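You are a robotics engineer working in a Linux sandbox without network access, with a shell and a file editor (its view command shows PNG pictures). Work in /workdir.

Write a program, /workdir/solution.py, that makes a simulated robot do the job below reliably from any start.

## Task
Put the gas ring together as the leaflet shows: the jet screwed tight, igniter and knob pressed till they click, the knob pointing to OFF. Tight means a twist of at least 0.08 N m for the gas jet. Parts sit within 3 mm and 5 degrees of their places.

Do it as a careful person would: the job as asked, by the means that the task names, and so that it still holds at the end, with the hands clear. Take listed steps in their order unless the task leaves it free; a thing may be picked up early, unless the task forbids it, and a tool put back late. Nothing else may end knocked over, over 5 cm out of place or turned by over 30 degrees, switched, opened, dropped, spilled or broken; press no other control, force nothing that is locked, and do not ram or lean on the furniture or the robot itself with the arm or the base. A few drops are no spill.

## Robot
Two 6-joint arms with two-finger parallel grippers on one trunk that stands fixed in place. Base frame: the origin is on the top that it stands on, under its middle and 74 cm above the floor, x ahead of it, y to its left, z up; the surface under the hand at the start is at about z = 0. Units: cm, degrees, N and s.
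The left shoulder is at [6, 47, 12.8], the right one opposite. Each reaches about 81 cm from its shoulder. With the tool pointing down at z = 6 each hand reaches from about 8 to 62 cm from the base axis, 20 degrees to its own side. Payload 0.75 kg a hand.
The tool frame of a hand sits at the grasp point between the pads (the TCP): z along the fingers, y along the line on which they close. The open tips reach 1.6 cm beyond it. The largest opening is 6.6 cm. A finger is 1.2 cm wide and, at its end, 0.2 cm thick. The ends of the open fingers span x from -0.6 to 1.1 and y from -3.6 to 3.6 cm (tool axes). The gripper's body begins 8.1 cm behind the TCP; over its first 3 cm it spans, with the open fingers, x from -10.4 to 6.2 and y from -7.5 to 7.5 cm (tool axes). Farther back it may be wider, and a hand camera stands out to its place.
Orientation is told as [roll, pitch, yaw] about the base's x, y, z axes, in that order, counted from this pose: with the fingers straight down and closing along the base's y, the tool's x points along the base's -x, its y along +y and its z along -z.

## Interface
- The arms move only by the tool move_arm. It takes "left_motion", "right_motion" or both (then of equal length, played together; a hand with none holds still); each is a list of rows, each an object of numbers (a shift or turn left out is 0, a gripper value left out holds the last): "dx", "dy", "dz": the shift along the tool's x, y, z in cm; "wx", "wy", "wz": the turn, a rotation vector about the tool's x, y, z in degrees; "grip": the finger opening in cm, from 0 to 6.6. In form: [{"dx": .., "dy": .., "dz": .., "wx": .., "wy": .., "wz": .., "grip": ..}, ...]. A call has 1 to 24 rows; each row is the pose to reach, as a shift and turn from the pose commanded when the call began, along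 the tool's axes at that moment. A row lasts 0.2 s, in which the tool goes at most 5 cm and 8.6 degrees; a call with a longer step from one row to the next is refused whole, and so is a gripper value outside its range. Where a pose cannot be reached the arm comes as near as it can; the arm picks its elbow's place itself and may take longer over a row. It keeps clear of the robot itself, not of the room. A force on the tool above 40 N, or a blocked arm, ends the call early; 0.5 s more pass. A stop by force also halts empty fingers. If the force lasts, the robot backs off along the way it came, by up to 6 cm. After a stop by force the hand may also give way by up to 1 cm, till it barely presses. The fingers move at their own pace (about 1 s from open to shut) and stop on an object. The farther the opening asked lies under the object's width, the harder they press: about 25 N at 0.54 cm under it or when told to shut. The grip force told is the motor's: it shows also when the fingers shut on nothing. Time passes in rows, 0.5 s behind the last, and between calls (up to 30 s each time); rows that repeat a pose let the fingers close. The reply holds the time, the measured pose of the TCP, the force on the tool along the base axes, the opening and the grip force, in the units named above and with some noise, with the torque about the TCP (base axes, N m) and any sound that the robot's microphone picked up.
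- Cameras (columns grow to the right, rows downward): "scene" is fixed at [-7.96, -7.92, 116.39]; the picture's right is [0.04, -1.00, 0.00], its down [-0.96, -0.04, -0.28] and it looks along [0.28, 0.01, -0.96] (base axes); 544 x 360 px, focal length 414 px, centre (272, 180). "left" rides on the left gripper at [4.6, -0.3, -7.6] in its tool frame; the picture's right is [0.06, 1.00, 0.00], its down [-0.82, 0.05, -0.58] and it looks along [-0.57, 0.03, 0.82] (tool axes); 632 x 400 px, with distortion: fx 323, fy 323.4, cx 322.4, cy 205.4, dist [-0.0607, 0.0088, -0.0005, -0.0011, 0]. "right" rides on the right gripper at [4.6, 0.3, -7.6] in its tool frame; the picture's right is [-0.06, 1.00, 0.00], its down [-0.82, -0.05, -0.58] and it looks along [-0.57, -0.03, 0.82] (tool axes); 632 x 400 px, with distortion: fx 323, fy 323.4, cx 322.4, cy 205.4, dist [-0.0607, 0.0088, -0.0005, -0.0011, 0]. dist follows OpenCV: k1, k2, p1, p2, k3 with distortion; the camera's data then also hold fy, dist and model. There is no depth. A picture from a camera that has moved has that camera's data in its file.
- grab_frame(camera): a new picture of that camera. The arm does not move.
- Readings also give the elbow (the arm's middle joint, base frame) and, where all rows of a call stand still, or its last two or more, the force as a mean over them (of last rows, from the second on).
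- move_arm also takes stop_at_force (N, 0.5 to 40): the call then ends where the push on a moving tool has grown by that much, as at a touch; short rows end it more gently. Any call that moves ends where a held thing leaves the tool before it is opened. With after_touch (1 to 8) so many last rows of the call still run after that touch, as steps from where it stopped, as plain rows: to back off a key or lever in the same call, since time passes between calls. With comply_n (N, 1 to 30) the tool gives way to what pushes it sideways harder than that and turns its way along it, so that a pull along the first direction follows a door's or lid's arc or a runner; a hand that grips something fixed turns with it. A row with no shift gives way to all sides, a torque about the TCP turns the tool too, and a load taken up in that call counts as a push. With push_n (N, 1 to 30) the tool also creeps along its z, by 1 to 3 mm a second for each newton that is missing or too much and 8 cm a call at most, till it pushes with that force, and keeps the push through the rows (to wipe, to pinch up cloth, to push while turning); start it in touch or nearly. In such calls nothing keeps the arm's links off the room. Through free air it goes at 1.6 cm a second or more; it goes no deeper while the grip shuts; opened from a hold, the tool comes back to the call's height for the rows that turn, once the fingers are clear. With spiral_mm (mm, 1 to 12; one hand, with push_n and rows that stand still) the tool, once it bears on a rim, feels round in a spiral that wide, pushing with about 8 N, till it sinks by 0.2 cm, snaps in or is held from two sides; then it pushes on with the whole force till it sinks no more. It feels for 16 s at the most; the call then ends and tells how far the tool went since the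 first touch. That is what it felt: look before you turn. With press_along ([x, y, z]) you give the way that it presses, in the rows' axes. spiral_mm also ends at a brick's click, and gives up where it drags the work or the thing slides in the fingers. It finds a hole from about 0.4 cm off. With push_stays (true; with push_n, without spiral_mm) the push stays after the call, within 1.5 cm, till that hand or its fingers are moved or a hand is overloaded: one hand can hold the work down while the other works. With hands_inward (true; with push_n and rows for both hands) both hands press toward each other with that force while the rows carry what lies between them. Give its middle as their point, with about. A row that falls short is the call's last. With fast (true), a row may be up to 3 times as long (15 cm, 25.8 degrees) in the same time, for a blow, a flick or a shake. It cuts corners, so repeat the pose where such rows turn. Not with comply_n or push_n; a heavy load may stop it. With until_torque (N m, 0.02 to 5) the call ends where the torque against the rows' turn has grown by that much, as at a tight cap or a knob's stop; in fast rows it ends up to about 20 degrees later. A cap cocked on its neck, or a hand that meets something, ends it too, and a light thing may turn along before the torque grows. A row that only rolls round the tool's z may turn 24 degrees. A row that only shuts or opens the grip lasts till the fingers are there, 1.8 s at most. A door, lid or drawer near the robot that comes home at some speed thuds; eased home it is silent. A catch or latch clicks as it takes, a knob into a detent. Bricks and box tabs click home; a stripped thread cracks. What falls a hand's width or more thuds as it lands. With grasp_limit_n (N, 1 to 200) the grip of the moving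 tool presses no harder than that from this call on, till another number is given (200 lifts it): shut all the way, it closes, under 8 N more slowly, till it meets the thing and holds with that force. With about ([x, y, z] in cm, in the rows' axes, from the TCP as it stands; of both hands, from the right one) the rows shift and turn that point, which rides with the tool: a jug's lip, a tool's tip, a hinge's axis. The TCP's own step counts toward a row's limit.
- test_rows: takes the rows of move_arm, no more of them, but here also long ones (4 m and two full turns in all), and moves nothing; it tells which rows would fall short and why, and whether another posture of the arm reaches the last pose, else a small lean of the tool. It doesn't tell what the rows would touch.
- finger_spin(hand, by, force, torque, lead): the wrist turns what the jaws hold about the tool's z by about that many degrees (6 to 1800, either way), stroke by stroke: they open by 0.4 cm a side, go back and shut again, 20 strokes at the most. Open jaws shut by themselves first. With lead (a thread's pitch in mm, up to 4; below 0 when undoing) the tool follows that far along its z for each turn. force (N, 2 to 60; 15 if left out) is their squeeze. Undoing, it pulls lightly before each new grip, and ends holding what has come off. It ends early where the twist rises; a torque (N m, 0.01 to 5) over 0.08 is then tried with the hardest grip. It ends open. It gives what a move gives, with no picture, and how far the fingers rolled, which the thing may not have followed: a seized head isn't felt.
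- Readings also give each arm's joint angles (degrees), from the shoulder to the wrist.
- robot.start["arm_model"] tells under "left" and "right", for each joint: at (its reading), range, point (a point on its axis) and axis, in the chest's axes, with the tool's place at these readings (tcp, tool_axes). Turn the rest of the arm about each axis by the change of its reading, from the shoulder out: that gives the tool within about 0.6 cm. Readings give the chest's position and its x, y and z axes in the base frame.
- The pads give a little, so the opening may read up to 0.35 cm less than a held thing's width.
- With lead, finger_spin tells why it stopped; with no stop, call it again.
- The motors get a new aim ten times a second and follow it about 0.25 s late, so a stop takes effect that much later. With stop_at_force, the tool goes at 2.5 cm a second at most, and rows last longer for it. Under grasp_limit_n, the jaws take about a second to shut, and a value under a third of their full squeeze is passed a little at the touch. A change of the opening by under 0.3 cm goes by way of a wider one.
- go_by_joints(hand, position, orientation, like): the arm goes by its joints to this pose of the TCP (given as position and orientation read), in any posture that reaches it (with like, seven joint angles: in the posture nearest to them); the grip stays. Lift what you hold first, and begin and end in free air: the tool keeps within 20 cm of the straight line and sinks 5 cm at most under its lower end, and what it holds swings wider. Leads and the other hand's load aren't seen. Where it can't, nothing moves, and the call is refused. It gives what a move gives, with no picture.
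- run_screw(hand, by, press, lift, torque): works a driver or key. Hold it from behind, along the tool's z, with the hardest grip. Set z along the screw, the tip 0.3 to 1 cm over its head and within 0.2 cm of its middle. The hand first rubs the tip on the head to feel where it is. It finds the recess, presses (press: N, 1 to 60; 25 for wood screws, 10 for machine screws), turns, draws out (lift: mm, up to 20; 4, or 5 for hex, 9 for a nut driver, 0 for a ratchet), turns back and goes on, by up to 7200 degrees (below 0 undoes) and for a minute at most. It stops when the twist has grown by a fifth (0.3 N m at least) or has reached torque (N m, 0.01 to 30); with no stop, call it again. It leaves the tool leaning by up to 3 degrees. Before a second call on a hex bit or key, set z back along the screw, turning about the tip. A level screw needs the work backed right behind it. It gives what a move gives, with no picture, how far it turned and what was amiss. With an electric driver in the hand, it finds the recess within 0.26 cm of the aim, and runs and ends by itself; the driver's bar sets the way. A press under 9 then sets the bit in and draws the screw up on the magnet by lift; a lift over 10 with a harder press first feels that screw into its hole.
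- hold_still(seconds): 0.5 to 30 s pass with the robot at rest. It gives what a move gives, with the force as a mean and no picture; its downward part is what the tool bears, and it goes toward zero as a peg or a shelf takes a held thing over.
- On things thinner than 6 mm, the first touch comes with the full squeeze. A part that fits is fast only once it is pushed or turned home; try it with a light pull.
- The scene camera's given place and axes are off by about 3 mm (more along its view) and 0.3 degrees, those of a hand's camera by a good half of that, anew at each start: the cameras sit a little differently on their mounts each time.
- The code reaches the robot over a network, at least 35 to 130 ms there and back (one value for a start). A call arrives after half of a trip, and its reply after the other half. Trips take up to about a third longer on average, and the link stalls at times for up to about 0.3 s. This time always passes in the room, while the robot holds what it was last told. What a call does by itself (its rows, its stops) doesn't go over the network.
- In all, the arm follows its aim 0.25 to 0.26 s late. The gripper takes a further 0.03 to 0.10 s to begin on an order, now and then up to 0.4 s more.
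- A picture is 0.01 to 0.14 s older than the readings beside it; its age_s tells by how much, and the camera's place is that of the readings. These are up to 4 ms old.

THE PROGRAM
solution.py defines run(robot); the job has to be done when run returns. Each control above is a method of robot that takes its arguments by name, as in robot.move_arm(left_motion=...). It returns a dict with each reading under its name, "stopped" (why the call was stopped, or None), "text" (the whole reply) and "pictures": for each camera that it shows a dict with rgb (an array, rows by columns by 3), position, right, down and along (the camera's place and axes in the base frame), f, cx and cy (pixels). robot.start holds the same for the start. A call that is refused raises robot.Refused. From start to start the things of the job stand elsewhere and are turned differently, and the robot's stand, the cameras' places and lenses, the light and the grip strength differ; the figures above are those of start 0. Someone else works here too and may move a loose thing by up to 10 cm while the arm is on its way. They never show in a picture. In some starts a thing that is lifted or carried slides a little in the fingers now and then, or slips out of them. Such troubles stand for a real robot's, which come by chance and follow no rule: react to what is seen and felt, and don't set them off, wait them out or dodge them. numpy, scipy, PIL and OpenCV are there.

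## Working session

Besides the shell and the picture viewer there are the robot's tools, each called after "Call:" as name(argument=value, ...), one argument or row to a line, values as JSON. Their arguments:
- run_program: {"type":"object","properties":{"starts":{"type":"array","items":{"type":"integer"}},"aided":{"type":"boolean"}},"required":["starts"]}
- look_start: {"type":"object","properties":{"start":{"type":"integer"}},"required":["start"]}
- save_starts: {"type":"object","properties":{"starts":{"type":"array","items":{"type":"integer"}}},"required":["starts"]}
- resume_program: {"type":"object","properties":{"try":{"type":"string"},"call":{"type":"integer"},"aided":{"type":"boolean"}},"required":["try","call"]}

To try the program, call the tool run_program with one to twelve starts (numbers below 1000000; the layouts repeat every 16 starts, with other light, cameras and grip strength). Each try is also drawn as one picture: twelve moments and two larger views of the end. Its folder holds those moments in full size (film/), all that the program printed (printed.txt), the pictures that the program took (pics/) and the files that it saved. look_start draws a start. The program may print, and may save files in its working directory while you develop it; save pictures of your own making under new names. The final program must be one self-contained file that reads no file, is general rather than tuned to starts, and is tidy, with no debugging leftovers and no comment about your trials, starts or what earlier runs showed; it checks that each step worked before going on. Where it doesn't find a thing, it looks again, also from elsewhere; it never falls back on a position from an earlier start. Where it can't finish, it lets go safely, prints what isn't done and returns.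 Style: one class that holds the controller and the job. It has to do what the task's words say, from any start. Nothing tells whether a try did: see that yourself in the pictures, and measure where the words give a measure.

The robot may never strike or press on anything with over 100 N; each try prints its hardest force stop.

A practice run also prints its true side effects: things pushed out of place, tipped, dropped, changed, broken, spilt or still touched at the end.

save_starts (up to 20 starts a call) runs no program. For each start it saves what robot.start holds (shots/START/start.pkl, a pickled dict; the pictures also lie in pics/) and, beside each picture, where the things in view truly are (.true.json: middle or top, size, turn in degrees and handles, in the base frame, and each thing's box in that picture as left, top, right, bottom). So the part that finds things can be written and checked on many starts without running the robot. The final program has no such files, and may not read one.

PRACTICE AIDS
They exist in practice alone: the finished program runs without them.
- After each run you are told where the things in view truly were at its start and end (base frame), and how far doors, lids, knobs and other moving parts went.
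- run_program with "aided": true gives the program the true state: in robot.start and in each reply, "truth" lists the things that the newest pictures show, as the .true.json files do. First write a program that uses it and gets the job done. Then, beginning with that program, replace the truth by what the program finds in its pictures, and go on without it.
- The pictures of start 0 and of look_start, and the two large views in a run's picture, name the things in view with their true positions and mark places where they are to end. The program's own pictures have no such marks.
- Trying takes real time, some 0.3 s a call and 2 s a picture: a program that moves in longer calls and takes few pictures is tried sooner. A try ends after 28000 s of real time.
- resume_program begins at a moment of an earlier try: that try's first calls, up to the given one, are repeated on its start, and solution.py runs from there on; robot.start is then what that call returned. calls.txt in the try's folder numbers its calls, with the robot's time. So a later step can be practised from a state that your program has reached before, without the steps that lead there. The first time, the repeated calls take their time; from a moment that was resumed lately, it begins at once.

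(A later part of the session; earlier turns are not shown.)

```bash
cd /workdir; ls -la . src runs; wc -l src/*.py exp*.py
```

```text
.:
total 900
drwxr-xr-x  9 agent agent   4096 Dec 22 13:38 .
drwxr-xr-x 22 root  root    4096 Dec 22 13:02 ..
drwxr-xr-x  2 agent agent   4096 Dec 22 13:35 __pycache__
-rw-r--r--  1 agent agent    751 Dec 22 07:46 ba0.pkl
-rw-r--r--  1 agent agent   2510 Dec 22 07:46 ba0.py
-rw-r--r--  1 agent agent    754 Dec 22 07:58 baseP.pkl
-rw-r--r--  1 agent agent 740537 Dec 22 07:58 basefits2.pkl
-rw-r--r--  1 agent agent   1814 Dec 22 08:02 dev.py
-rw-r--r--  1 agent agent   3000 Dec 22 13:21 exp.py
-rw-r--r--  1 agent agent   4997 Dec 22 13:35 exp2.py
-rw-r--r--  1 agent agent   1418 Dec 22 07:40 lib0.py
-rw-r--r--  1 agent agent   2712 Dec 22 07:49 lib1.py
-rw-r--r--  1 agent agent    916 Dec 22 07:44 mont.py
-rw-r--r--  1 agent agent    457 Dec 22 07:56 mount.pkl
drwxr-xr-x  2 agent agent   4096 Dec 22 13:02 pics
drwxr-xr-x 17 agent agent   4096 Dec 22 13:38 runs
-rw-r--r--  1 agent agent   2074 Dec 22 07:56 shapefit.py
drwxr-xr-x 18 agent agent   4096 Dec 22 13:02 shots
-rw-r--r--  1 agent agent    624 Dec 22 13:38 solution.py
drwxr-xr-x  2 agent agent   4096 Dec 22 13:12 src
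drwxr-xr-x  3 agent agent   4096 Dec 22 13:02 start0
-rw-r--r--  1 agent agent   1931 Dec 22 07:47 t1.py
-rw-r--r--  1 agent agent    771 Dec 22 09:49 t10.py
-rw-r--r--  1 agent agent    389 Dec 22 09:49 t11.py
-rw-r--r--  1 agent agent    146 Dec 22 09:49 t12.py
-rw-r--r--  1 agent agent   4396 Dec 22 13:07 t13.py
-rw-r--r--  1 agent agent    295 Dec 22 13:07 t14.py
-rw-r--r--  1 agent agent    744 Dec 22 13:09 t15.py
-rw-r--r--  1 agent agent    728 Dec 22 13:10 t16.py
-rw-r--r--  1 agent agent   1143 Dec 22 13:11 t17.py
-rw-r--r--  1 agent agent    506 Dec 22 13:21 t18.py
-rw-r--r--  1 agent agent    690 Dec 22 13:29 t19.py
-rw-r--r--  1 agent agent   1416 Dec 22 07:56 t2.py
-rw-r--r--  1 agent agent    683 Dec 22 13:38 t20.py
-rw-r--r--  1 agent agent   1189 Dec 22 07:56 t3.py
-rw-r--r--  1 agent agent   2873 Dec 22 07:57 t4.py
-rw-r--r--  1 agent agent    581 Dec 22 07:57 t5.py
-rw-r--r--  1 agent agent    857 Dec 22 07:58 t6.py
-rw-r--r--  1 agent agent   1778 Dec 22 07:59 t7.py
-rw-r--r--  1 agent agent   1990 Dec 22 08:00 t8.py
-rw-r--r--  1 agent agent   1149 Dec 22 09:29 t9.py
drwxr-xr-x  2 agent agent   4096 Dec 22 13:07 v

runs:
total 68
drwxr-xr-x 17 agent agent 4096 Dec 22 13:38 .
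drwxr-xr-x  9 agent agent 4096 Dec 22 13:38 ..
drwxr-xr-x  2 agent agent 4096 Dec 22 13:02 002_start0
drwxr-xr-x  2 agent agent 4096 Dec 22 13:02 003_start0
drwxr-xr-x  2 agent agent 4096 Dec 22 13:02 004_start0
drwxr-xr-x  2 agent agent 4096 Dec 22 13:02 004_start12
drwxr-xr-x  2 agent agent 4096 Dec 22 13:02 004_start2
drwxr-xr-x  2 agent agent 4096 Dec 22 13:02 005_start15
drwxr-xr-x  2 agent agent 4096 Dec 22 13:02 005_start2
drwxr-xr-x  2 agent agent 4096 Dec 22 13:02 005_start7
drwxr-xr-x  4 agent agent 4096 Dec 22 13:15 006_start2
drwxr-xr-x  4 agent agent 4096 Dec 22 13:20 007_start2
drwxr-xr-x  4 agent agent 4096 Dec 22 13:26 008_start2
drwxr-xr-x  4 agent agent 4096 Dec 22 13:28 009_start2
drwxr-xr-x  4 agent agent 4096 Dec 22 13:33 010_start2
drwxr-xr-x  4 agent agent 4096 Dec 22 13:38 011_start2
drwxr-xr-x  4 agent agent 4096 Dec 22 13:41 012_start2

src:
total 80
drwxr-xr-x 2 agent agent  4096 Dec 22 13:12 .
drwxr-xr-x 9 agent agent  4096 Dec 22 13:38 ..
-rw-r--r-- 1 agent agent 11326 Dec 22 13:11 a_geom.py
-rw-r--r-- 1 agent agent  2895 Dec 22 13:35 b_kin.py
-rw-r--r-- 1 agent agent  6912 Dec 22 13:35 c_models.py
-rw-r--r-- 1 agent agent  6066 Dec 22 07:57 d_vision.py
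-rw-r--r-- 1 agent agent  4429 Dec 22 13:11 d_world.py
-rw-r--r-- 1 agent agent 13005 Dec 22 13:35 e_ctrl.py
-rw-r--r-- 1 agent agent  7901 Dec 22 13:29 f_plan.py
-rw-r--r-- 1 agent agent  4098 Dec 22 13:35 g_see.py
  261 src/a_geom.py
   63 src/b_kin.py
  110 src/c_models.py
  113 src/d_vision.py
   86 src/d_world.py
  246 src/e_ctrl.py
  138 src/f_plan.py
   67 src/g_see.py
   52 exp.py
   63 exp2.py
 1199 total
```

```bash
cd /workdir; cat src/a_geom.py src/b_kin.py src/c_models.py
```

```text
import itertools
import re
from types import SimpleNamespace as Record

import cv2
import numpy as np
from scipy.optimize import least_squares
from scipy.spatial import ConvexHull
from scipy.spatial.distance import cdist
from scipy.spatial.transform import Rotation

# ---------------------------------------------------------------- poses (4 x 4, cm)

EX, EY, EZ = np.eye(3)
TOOL_DOWN = np.diag([-1.0, 1.0, -1.0])


def unit(v):
    v = np.asarray(v, float)
    return v / np.maximum(np.linalg.norm(v, axis=-1, keepdims=True), 1e-12)


def pose(position=(0, 0, 0), axes=None):
    T = np.eye(4)
    T[:3, 3] = position
    if axes is not None:
        T[:3, :3] = axes
    return T


def rotation(vector):
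    """Matrix of a rotation vector given in degrees."""
    return cv2.Rodrigues(np.radians(np.asarray(vector, float)))[0]


def rotation_vector(R):
    return Rotation.from_matrix(R[:3, :3]).as_rotvec(degrees=True)


def turned(axis, degrees):
    return pose(axes=rotation(np.asarray(axis) * degrees))


def inverse(T):
    return pose(-T[:3, :3].T @ T[:3, 3], T[:3, :3].T)


def apply(T, points):
    return np.asarray(points, float) @ T[:3, :3].T + T[:3, 3]


def shifted(T, shift):
    return pose(T[:3, 3] + shift, T[:3, :3])


def nudged(T, step):
    """T shifted by step[:3] and turned about its own origin by step[3:], both along the outer axes."""
    return pose(T[:3, 3] + step[:3], rotation(step[3:]) @ T[:3, :3])


def difference(A, B):
    """The step that nudges B onto A."""
    return np.r_[A[:3, 3] - B[:3, 3], rotation_vector(A[:3, :3] @ B[:3, :3].T)]


def swing(a, b):
    """Smallest rotation that takes the direction a to b."""
    cross = np.cross(unit(a), unit(b))
    if np.linalg.norm(cross) < 1e-9:
        return np.eye(3) if np.dot(a, b) > 0 else rotation(180 * EX)
    return rotation(unit(cross) * angle_between(a, b))


def angle_between(a, b):
    return float(np.degrees(np.arccos(np.clip(unit(a) @ unit(b), -1, 1))))


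def wrap(degrees, period=360):
    return (degrees + period / 2) % period - period / 2


def heading(v):
    return float(np.degrees(np.arctan2(v[1], v[0])))


def tool_axes(roll_pitch_yaw):
    return Rotation.from_euler("xyz", roll_pitch_yaw, degrees=True).as_matrix() @ TOOL_DOWN


# ---------------------------------------------------------------- cameras


def make_view(picture):
    """A picture with its lens and its pose T (x right, y down, z along the view)."""
    axes = np.array([picture["right"], picture["down"], picture["along"]], float).T
    u, _, vt = np.linalg.svd(axes)
    lens = np.array([[picture["f"], 0, picture["cx"]], [0, picture.get("fy", picture["f"]), picture["cy"]], [0, 0, 1.0]])
    rgb = np.asarray(picture["rgb"])[..., :3].astype(np.float32)
    return Record(T=pose(picture["position"], u @ vt), lens=lens, rgb=rgb, free=np.ones(rgb.shape[:2], np.float32),
                  dist=np.array(picture.get("dist", np.zeros(5)), float), slopes={})


def to_pixels(view, points):
    """Pixels of points given in the camera's frame; points far outside the view are sent off the picture."""
    z = np.maximum(points[..., 2], 1e-3)
    x, y = points[..., 0] / z, points[..., 1] / z
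    k1, k2, p1, p2, k3 = view.dist
    r2 = np.minimum(x * x + y * y, 3.0)
    radial = 1 + r2 * (k1 + r2 * (k2 + r2 * k3))
    x, y = x * radial + 2 * p1 * x * y + p2 * (r2 + 2 * x * x), y * radial + p1 * (r2 + 2 * y * y) + 2 * p2 * x * y
    uv = np.stack([view.lens[0, 0] * x + view.lens[0, 2], view.lens[1, 1] * y + view.lens[1, 2]], -1)
    return np.where(((points[..., 2] > 0.5) & (r2 < 3.0))[..., None], uv, -1e4)


def project(view, points):
    return to_pixels(view, apply(inverse(view.T), points))


def camera_rays(view, pixels):
    flat = cv2.undistortPoints(np.asarray(pixels, float).reshape(-1, 1, 2), view.lens, view.dist)[:, 0]
    return unit(np.c_[flat, np.ones(len(flat))])


def on_level(view, pixels, z):
    """Where the rays through these pixels meet the level z."""
    rays = camera_rays(view, pixels) @ view.T[:3, :3].T
    return view.T[:3, 3] + rays * ((z - view.T[2, 3]) / np.minimum(rays[:, 2], -1e-3))[:, None]


def sample(image, pixels):
    """Bilinear values at pixels (any shape, last axis u, v); zero off the picture."""
    pixels = np.asarray(pixels, np.float32)
    flat = pixels.reshape(-1, 2)
    count = len(flat)
    width = min(max(count, 1), 4096)
    padded = np.zeros((max(-(-count // width), 1) * width, 2), np.float32)
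    padded[:count] = flat
    values = cv2.remap(image, padded.reshape(-1, width, 2), None, cv2.INTER_LINEAR)
    return values.reshape(len(padded), -1)[:count].reshape(pixels.shape[:-1] + image.shape[2:])


# ---------------------------------------------------------------- solids


def lathe(colour, profile, at=(0, 0), rims=None, outlined=True):
    """Solid of revolution about a vertical axis; profile runs from the bottom round the outside to the top.
    rims lists the profile's corners that make edges worth matching (all, if left out)."""
    profile = np.array(profile, float)
    rims = [i for i in (range(len(profile)) if rims is None else rims) if profile[i, 0] > 0]
    at, (radius, top), bottom = np.array([at[0], at[1], 0.0]), profile.max(0), profile[:, 1].min()
    return Record(colour=colour, profile=profile, at=at, rims=rims, outlined=outlined, faces=None,
                  low=at + (-radius, -radius, bottom), high=at + (radius, radius, top))


def block(colour, corners, lines=()):
    """Convex solid round these corners; lines are its edges worth matching."""
    corners = np.array(corners, float)
    planes = np.unique(ConvexHull(corners).equations.round(7), axis=0)
    return Record(colour=colour, profile=None, corners=corners, faces=(planes[:, :3], -planes[:, 3]),
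                  lines=np.array(lines, float).reshape(-1, 2, 3), low=corners.min(0), high=corners.max(0))


def prism(colour, outline, low, high, T=np.eye(4)):
    """Block over a convex outline, with all its edges, at the pose T."""
    lines = loop(outline, low) + loop(outline, high) + [((*p, low), (*p, high)) for p in outline]
    return block(colour, apply(T, upright(outline, low, high)), apply(T, lines))


def upright(outline, low, high):
    return [(x, y, z) for z in (low, high) for x, y in outline]


def loop(outline, z):
    return [((*a, z), (*b, z)) for a, b in zip(outline, outline[1:] + outline[:1])]


def rectangle(x0, x1, y0, y1):
    return [(x0, y0), (x1, y0), (x1, y1), (x0, y1)]


def cast(solids, origin, rays):
    """Distance to the first surface along each ray, and the number of the solid met (-1 for none)."""
    nearest, which = np.full(len(rays), np.inf), np.full(len(rays), -1)
    with np.errstate(all="ignore"):
        for number, solid in enumerate(solids):
            if solid.faces is not None:
                normals, offsets = solid.faces
                speed = rays @ normals.T
                t = (offsets - normals @ origin) / speed
                enter, leave = np.where(speed < 0, t, -np.inf).max(1), np.where(speed > 0, t, np.inf).min(1)
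                t = np.where((enter < leave) & (enter > 0), enter, np.inf)
            else:
                (r0, z0), (r1, z1) = solid.profile.T, np.roll(solid.profile, -1, 0).T
                z1 = np.where(np.abs(z1 - z0) < 1e-3, z0 + 1e-3, z1)
                slope, o = (r1 - r0) / (z1 - z0), origin - solid.at
                start, growth = r0 + slope * (o[2] - z0), rays[:, 2:] * slope
                a = np.sum(rays[:, :2] ** 2, 1)[:, None] - growth ** 2
                b = (rays[:, :2] @ o[:2])[:, None] - start * growth
                root = np.sqrt(b * b - a * (o[:2] @ o[:2] - start ** 2))
                t = np.stack([(-b - root) / a, (-b + root) / a])
                share = (o[2] + t * rays[:, 2:] - z0) / (z1 - z0)
                t = np.where((share >= 0) & (share <= 1) & (t > 0) & (r0 + r1 > 0), t, np.inf).min((0, 2))
            which = np.where(t < nearest, number, which)
            nearest = np.minimum(t, nearest)
    return nearest, which


def edge_candidates(solids, eye, spacing):
    """Points and directions along all creases and outlines of the solids, as seen from eye."""
    points, tangents, lines = [], [], []
    for solid in solids:
        if solid.faces is not None:
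            lines += list(solid.lines)
            continue
        for r, z in solid.profile[solid.rims]:
            a = np.linspace(0, 2 * np.pi, int(np.clip(2 * np.pi * r / spacing, 12, 90)), endpoint=False)
            points.append(solid.at + np.c_[r * np.cos(a), r * np.sin(a), np.full(len(a), z)])
            tangents.append(np.c_[-np.sin(a), np.cos(a), np.zeros(len(a))])
        o = eye - solid.at
        for (r0, z0), (r1, z1) in zip(solid.profile, np.roll(solid.profile, -1, 0)):
            if solid.outlined and z1 - z0 > 0.25 and r0 + r1 > 0:
                cosine = (r0 + (r1 - r0) / (z1 - z0) * (o[2] - z0)) / max(np.hypot(o[0], o[1]), 1e-6)
                if abs(cosine) < 1:
                    for a in np.arctan2(o[1], o[0]) + np.array([1, -1]) * np.arccos(cosine):
                        way = np.array([np.cos(a), np.sin(a), 0])
                        lines.append((solid.at + r0 * way + z0 * EZ, solid.at + r1 * way + z1 * EZ))
    for a, b in lines:
        count = int(np.clip(np.linalg.norm(b - a) / spacing, 1, 30))
        points.append(a + np.outer((np.arange(count) + 0.5) / count, b - a))
        tangents.append(np.tile(unit(b - a), (count, 1)))
    return np.vstack(points), np.vstack(tangents)


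def visible_edges(solids, view, in_camera, spacing=4.0, hiders=()):
    """Edge points of a thing (pose in_camera) that the view shows, with the picture's normal at each and the
    colours on its two sides ("" for background). hiders are (solids, pose in the camera) of things in the way."""
    back = inverse(in_camera)
    eye = back[:3, 3]
    pixel = max(np.linalg.norm(eye), 6.0) / view.lens[0, 0]
    points, tangents = edge_candidates(solids, eye, spacing * pixel)
    uv = to_pixels(view, apply(in_camera, points))
    along = to_pixels(view, apply(in_camera, points + 0.01 * tangents)) - uv
    keep = (sample(view.free, uv) > 0.99) & (np.linalg.norm(along, axis=1) > 0.002 / pixel)
    points, uv, along = points[keep], uv[keep], unit(along[keep])
    normals = np.c_[along[:, 1], -along[:, 0]]
    if not len(points):
        return Record(points=points, normals=normals, behind=np.array([], str), ahead=np.array([], str), open=np.zeros(0, bool))
    rays = camera_rays(view, np.vstack([uv + step * normals for step in (-0.15, 0.15, -1.2, 1.2)]))
    depth, which = (v.reshape(4, -1) for v in cast(solids, eye, rays @ back[:3, :3].T))
    distance = np.linalg.norm(points - eye, axis=1)
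    keep = depth[:2].min(0) > distance - 0.25 - 4 * pixel
    keep &= np.abs(depth[:2] - distance).min(0) < 0.35 + 4 * pixel
    for other, where in hiders:
        frame = inverse(where)
        for side in rays.reshape(4, -1, 3)[2:]:
            keep &= cast(other, frame[:3, 3], side @ frame[:3, :3].T)[0] > distance
    colours = np.array([solid.colour for solid in solids] + [""])[which[2:]]
    with np.errstate(invalid="ignore"):
        step = ~(np.abs(depth[0] - depth[1]) < 0.3)
    return Record(points=points[keep], normals=normals[keep], behind=colours[0, keep], ahead=colours[1, keep],
                  open=step[keep])


# ---------------------------------------------------------------- the arms

HANDS = ("left", "right")
SIDE = {"left": 1.0, "right": -1.0}
OTHER = {"left": "right", "right": "left"}
PAD_Z = 1.05
HOVER = 4.0
UPPER_ARM, FOREARM, HAND_LENGTH = np.array([6.0, 0.0, 30.0]), 30.0, 19.97
JOINT_LOW = np.array([-175.0, -104, 2, -175, -105, -175])
JOINT_HIGH = np.array([175.0, 70, 178, 175, 126, 175])


def shoulder(hand):
    return np.array([6.0, 47.0 * SIDE[hand], 12.8])


def arm_frames(hand, q):
    """Frames of the upper arm, the forearm, the rolled forearm, the wrist and the tool at the six joint angles q."""
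    s = -SIDE[hand]
    upper = pose(shoulder(hand)) @ turned(EZ, s * q[0]) @ turned(EY, q[1])
    fore = upper @ pose(UPPER_ARM) @ turned(EY, q[2])
    rolled = fore @ pose(FOREARM * EZ) @ turned(EZ, s * q[3])
    wrist = rolled @ turned(EY, q[4])
    return upper, fore, rolled, wrist, wrist @ turned(EZ, s * q[5]) @ pose(HAND_LENGTH * EZ)


def forward(hand, q):
    return arm_frames(hand, q)[-1]


def joints_for(hand, T):
    """Joint angles (elbow up, wrist not flipped) for a tool pose, or None beyond the arm's length."""
    s = -SIDE[hand]
    w = T[:3, 3] - HAND_LENGTH * T[:3, 2] - shoulder(hand)
    upper, span = np.linalg.norm(UPPER_ARM), np.linalg.norm(w)
    if not 2 < span < upper + FOREARM - 0.05:
        return None
    crank = np.degrees(np.arctan2(UPPER_ARM[0], UPPER_ARM[2]))
    at_shoulder = np.degrees(np.arccos((span ** 2 + upper ** 2 - FOREARM ** 2) / (2 * span * upper)))
    bend = np.degrees(np.arccos((span ** 2 - upper ** 2 - FOREARM ** 2) / (2 * upper * FOREARM)))
    q1, q2, q3 = heading(w), heading([w[2], np.hypot(w[0], w[1])]) - at_shoulder - crank, bend + crank
    M = (rotation(q1 * EZ) @ rotation((q2 + q3) * EY)).T @ T[:3, :3]
    q5 = np.degrees(np.arccos(np.clip(M[2, 2], -1, 1)))
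    return np.array([s * q1, q2, q3, s * heading(M[:2, 2]), q5, s * heading([-M[2, 0], M[2, 1]])])


def friction_band(hand, q):
    """Middle and half width of the band in which each joint rests beside its command (degrees):
    gravity pulls it off, and friction grows with that load."""
    upper, fore, rolled, wrist, tool = arm_frames(hand, q)
    outward, hang = np.cross(upper[:3, 1], EZ), np.cross(EZ, tool[:3, 2] - 0.25 * tool[:3, 0])
    elbow = 0.55 * fore[:3, 2] @ outward + 0.25 * tool[:3, 2] @ outward
    sag = np.array([0, 0.9 * np.sin(np.radians(q[1] + 11.3)) + 0.8 * elbow, elbow,
                    -0.55 * SIDE[hand] * hang @ rolled[:3, 2], 0.55 * hang @ wrist[:3, 1], 0])
    return sag, np.array([0.18, 0.25, 0.2, 0.18, 0.17, 0.2]) + 0.5 * np.abs(sag)


def jacobian(hand, q, point=(0, 0, 0)):
    """The step (cm, degrees) of a point of the tool for one degree of each joint."""
    T = forward(hand, q) @ pose(point)
    return np.array([difference(forward(hand, q + d) @ pose(point), T) for d in 0.01 * np.eye(6)]).T / 0.01


# ---------------------------------------------------------------- shapes of the hand and of the parts (cm)

CAMERA_MOUNT = {"left": pose((4.67, -0.27, -7.62), rotation((-28.12, -26.45, 83.61))),
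                "right": pose((4.65, 0.27, -7.60), rotation((-26.90, -28.55, 90.18)))}


def finger_solids(width, knuckles=False):
    solids = []
    for side in (1, -1):
        c = np.array([(0.85, -0.01, 1.6), (-0.146, -0.01, 1.6), (0.85, 0.15, 1.6), (-0.146, 0.15, 1.6),
                      (-3.106, 0.82, -6.5), (1.946, 2.684, -4.0), (-3.1, 2.7, -6.5), (1.9, 0.6, -4.0)])
        c = (c + (0, width / 2, 0)) * (1, side, 1)
        solids.append(block("black", c, [c[[0, 1]], c[[0, 2]], (c[1], (c[1] + 3 * c[4]) / 4), (c[2], (2 * c[2] + 3 * c[5]) / 5)]))
        if knuckles:
            corners = [(x, side * (width / 2 + y), z) for x, z, inner in ((2.5, -4.3, 0.4), (3.3, -5.4, 0.4), (3.3, -7.5, 0.6),
                                                                           (-3.1, -6.4, 0.81), (-3.1, -7.5, 0.9), (1.5, -3.6, 0.55))
                       for y in (inner, 4.2)]
            solids.append(block("black", corners, []))
    return solids


# The base's frame: on the table under the middle of the well, x away from the knob.
DECK, WELL_FLOOR, STUB_TOP, SOCKET_TOP, SPINDLE_TOP = 6.0, 4.57, 6.28, 5.36, 7.5
SOCKET_X, SPINDLE_X, FOOT = -3.69, -12.5, 8.2
BASE_OUTLINE = rectangle(-15.5, 10.5, -11.5, 11.5)


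def base_solids():
    def arc(x, y, start):
        return [(x + 1.12 * np.cos(a), y + 1.12 * np.sin(a)) for a in np.radians(start + np.arange(0, 91, 30))]

    back, front = arc(9.29, -10.33, 270) + arc(9.29, 10.33, 0), arc(-14.36, 10.33, 90) + arc(-14.36, -10.33, 180)
    mark = rectangle(-10.41, -9.86, -0.12, 0.12)
    decks = (back + [(7.2, 11.45), (7.2, -11.45)], front + [(-7.2, 11.45), (-7.2, -11.45)],
             rectangle(-7.2, 7.2, 7.2, 11.45), rectangle(-7.2, 7.2, -11.45, -7.2))
    return [
        block("white", upright(back + front, 0, WELL_FLOOR), loop(back + front, DECK)),
        lathe("white", [(7.09, WELL_FLOOR), (10.2, WELL_FLOOR), (10.2, DECK), (7.08, DECK)], rims=[0, 3], outlined=False),
        *(block("white", upright(deck, WELL_FLOOR, DECK), []) for deck in decks),
        lathe("steel", [(0, WELL_FLOOR), (1.09, WELL_FLOOR), (1.09, 5.47), (0, 5.47)]),
        lathe("brass", [(0, 5.47), (0.37, 5.47), (0.37, 6.2), (0.29, STUB_TOP), (0, STUB_TOP)]),
        lathe("brass", [(0.38, WELL_FLOOR), (0.585, WELL_FLOOR), (0.585, SOCKET_TOP), (0.38, SOCKET_TOP)], (SOCKET_X, 0), [0, 1, 2]),
        lathe("brass", [(0, DECK), (0.81, DECK), (0.81, 6.06), (0.295, 6.06), (0.295, 7.44), (0.175, 7.56), (0, 7.56)],
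              (SPINDLE_X, 0), [1, 2, 4, 5]),
        block("red", upright(mark, DECK, DECK + 0.002), loop(mark, DECK + 0.002)),
        *(lathe("black", [(0.626, DECK), (0.993, DECK), (0.993, 6.5), (0.626, 6.5)], (x, y))
          for x in (FOOT, -FOOT) for y in (FOOT, -FOOT))]


BASE = base_solids()


def support_solids():
    fin = [(8.57, 1.92), (8.57, 3.8), (8.0, 4.48), (3.8, 4.48), (3.8, 4.0), (6.2, 1.92)]
    solids = []
    for T in (turned(EZ, quarter) for quarter in (0, 90, 180, 270)):
        solids += [prism("black", rectangle(7.8, 8.58, -8.58, 8.58), 1.76, 2.53, T),
                   prism("black", fin, -0.28, 0.28, T @ turned(EX, 90)),
                   lathe("black", [(0, 0), (0.52, 0), (0.52, 1.76), (0, 1.76)], apply(T, (FOOT, FOOT, 0))[:2], [1])]
    return solids


def spot(colour, radius, z, at=(0, 0)):
    return lathe(colour, [(0, z), (radius, z), (radius, z + 0.002), (0, z + 0.002)], at, [2])


POINTER = rectangle(0.3, 1.66, -0.137, 0.137)
SHAPES = {
    "gas jet": [lathe("brass", [(0, 0), (0.83, 0), (0.83, 1.22), (0.62, 1.22), (0.3, 1.66), (0, 1.66)], rims=[1, 2, 4])],
    "drip bowl": [lathe("black", [(1.7, 0), (5.85, 0), (6.9, 1.5), (7.59, 1.5), (7.59, 1.63), (6.74, 1.63), (5.71, 0.13),
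                                  (1.9, 0.13), (1.9, 1.6), (1.7, 1.6)], rims=[3, 4, 5, 6, 8]),
                  spot("hole", 0.8, 0.13, (SOCKET_X, 0))],
    "igniter": [lathe("white", [(0, 0.7), (0.5, 0.7), (0.5, 2.75), (0.4, 2.85), (0, 2.85)], rims=[1, 2]),
                lathe("steel", [(0, 0), (0.31, 0), (0.31, 0.7), (0, 0.7)], rims=[1]),
                lathe("steel", [(0, 2.85), (0.105, 2.85), (0.105, 3.36), (0, 3.36)], rims=[2])],
    "burner body": [lathe("steel", [(1.16, 0), (1.6, 0), (1.6, 2.21), (3.0, 2.21), (3.0, 2.79), (2.3, 2.79), (2.3, 3.2),
                                    (2.02, 3.38), (2.02, 2.79), (1.16, 2.79)])],
    "flame crown": [lathe("brass", [(2.425, 0), (3.0, 0), (3.0, 1.22), (2.425, 1.22)])],
    "burner cover": [lathe("black", [(0, 0), (2.3, 0), (2.3, 0.65), (2.985, 0.65), (2.985, 1.17), (2.7, 1.4), (0, 1.4)], rims=[1, 3, 4])],
    "pan support": support_solids(),
    "control knob": [lathe("black", [(0, 0), (1.885, 0), (1.885, 0.46), (1.76, 0.66), (0, 0.66)], rims=[1, 2]),
                     prism("black", rectangle(-1.73, 1.73, -0.445, 0.445), 0.66, 2.3),
                     block("white", upright(POINTER, 2.3, 2.302), loop(POINTER, 2.302))]}


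def hold(point, width, opening, yaws=range(0, 360, 15), tilts=range(-70, 71, 5), pad=0.3):
    """A way to grip a part: the point of it between the pads, its width there, and how far the fingers open."""
    return Record(point=np.array(point, float), width=width, opening=opening, yaws=yaws, tilts=tilts, pad=pad)


ANY_TURN = range(0, 360, 15)
# In the leaflet's order. seat: the part's place in the base's frame; turns: the turns about its axis that it may have there;
# entry: how far above its seat the part first meets something.
PARTS = {
    "gas jet": Record(seat=(0, 0, 5.62), turns=ANY_TURN, entry=0.7, holds=[hold((0, 0, 0.8), 1.66, 3.4, pad=0.0)]),
    "drip bowl": Record(seat=(0, 0, WELL_FLOOR), turns=(0,), entry=1.45, holds=[hold((0, 0, 1.15), 4.0, 5.6)]),
    "igniter": Record(seat=(SOCKET_X, 0, SOCKET_TOP - 0.7), turns=ANY_TURN, entry=0.7, holds=[hold((0, 0, 2.2), 1.0, 2.8)]),
    "burner body": Record(seat=(0, 0, WELL_FLOOR), turns=ANY_TURN, entry=1.6, holds=[hold((0, 0, 2.7), 6.0, 6.6)]),
    "flame crown": Record(seat=(0, 0, 7.43), turns=ANY_TURN, entry=0.6, holds=[hold((0, 0, 0.9), 6.0, 6.6)]),
    "burner cover": Record(seat=(0, 0, 8.05), turns=ANY_TURN, entry=0.65, holds=[hold((0, 0, 1.1), 5.97, 6.6)]),
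    "pan support": Record(seat=(0, 0, DECK), turns=(0, 90, 180, 270), entry=0.5,
                          holds=[hold(apply(turned(EZ, a), (5.4, 0, 3.7)), 0.56, 2.6, (a, a + 180)) for a in (0, 90, 180, 270)]),
    "control knob": Record(seat=(SPINDLE_X, 0, 6.2), turns=(0,), entry=1.35, holds=[hold((0, 0, 1.5), 0.89, 2.8, (0, 180))])}
for _name, _part in PARTS.items():
    _part.solids = SHAPES[_name]
    _part.height = max(solid.high[2] for solid in _part.solids)
    _part.radius = max(solid.high[0] for solid in _part.solids)
    _part.round = len(_part.turns) > 4
```

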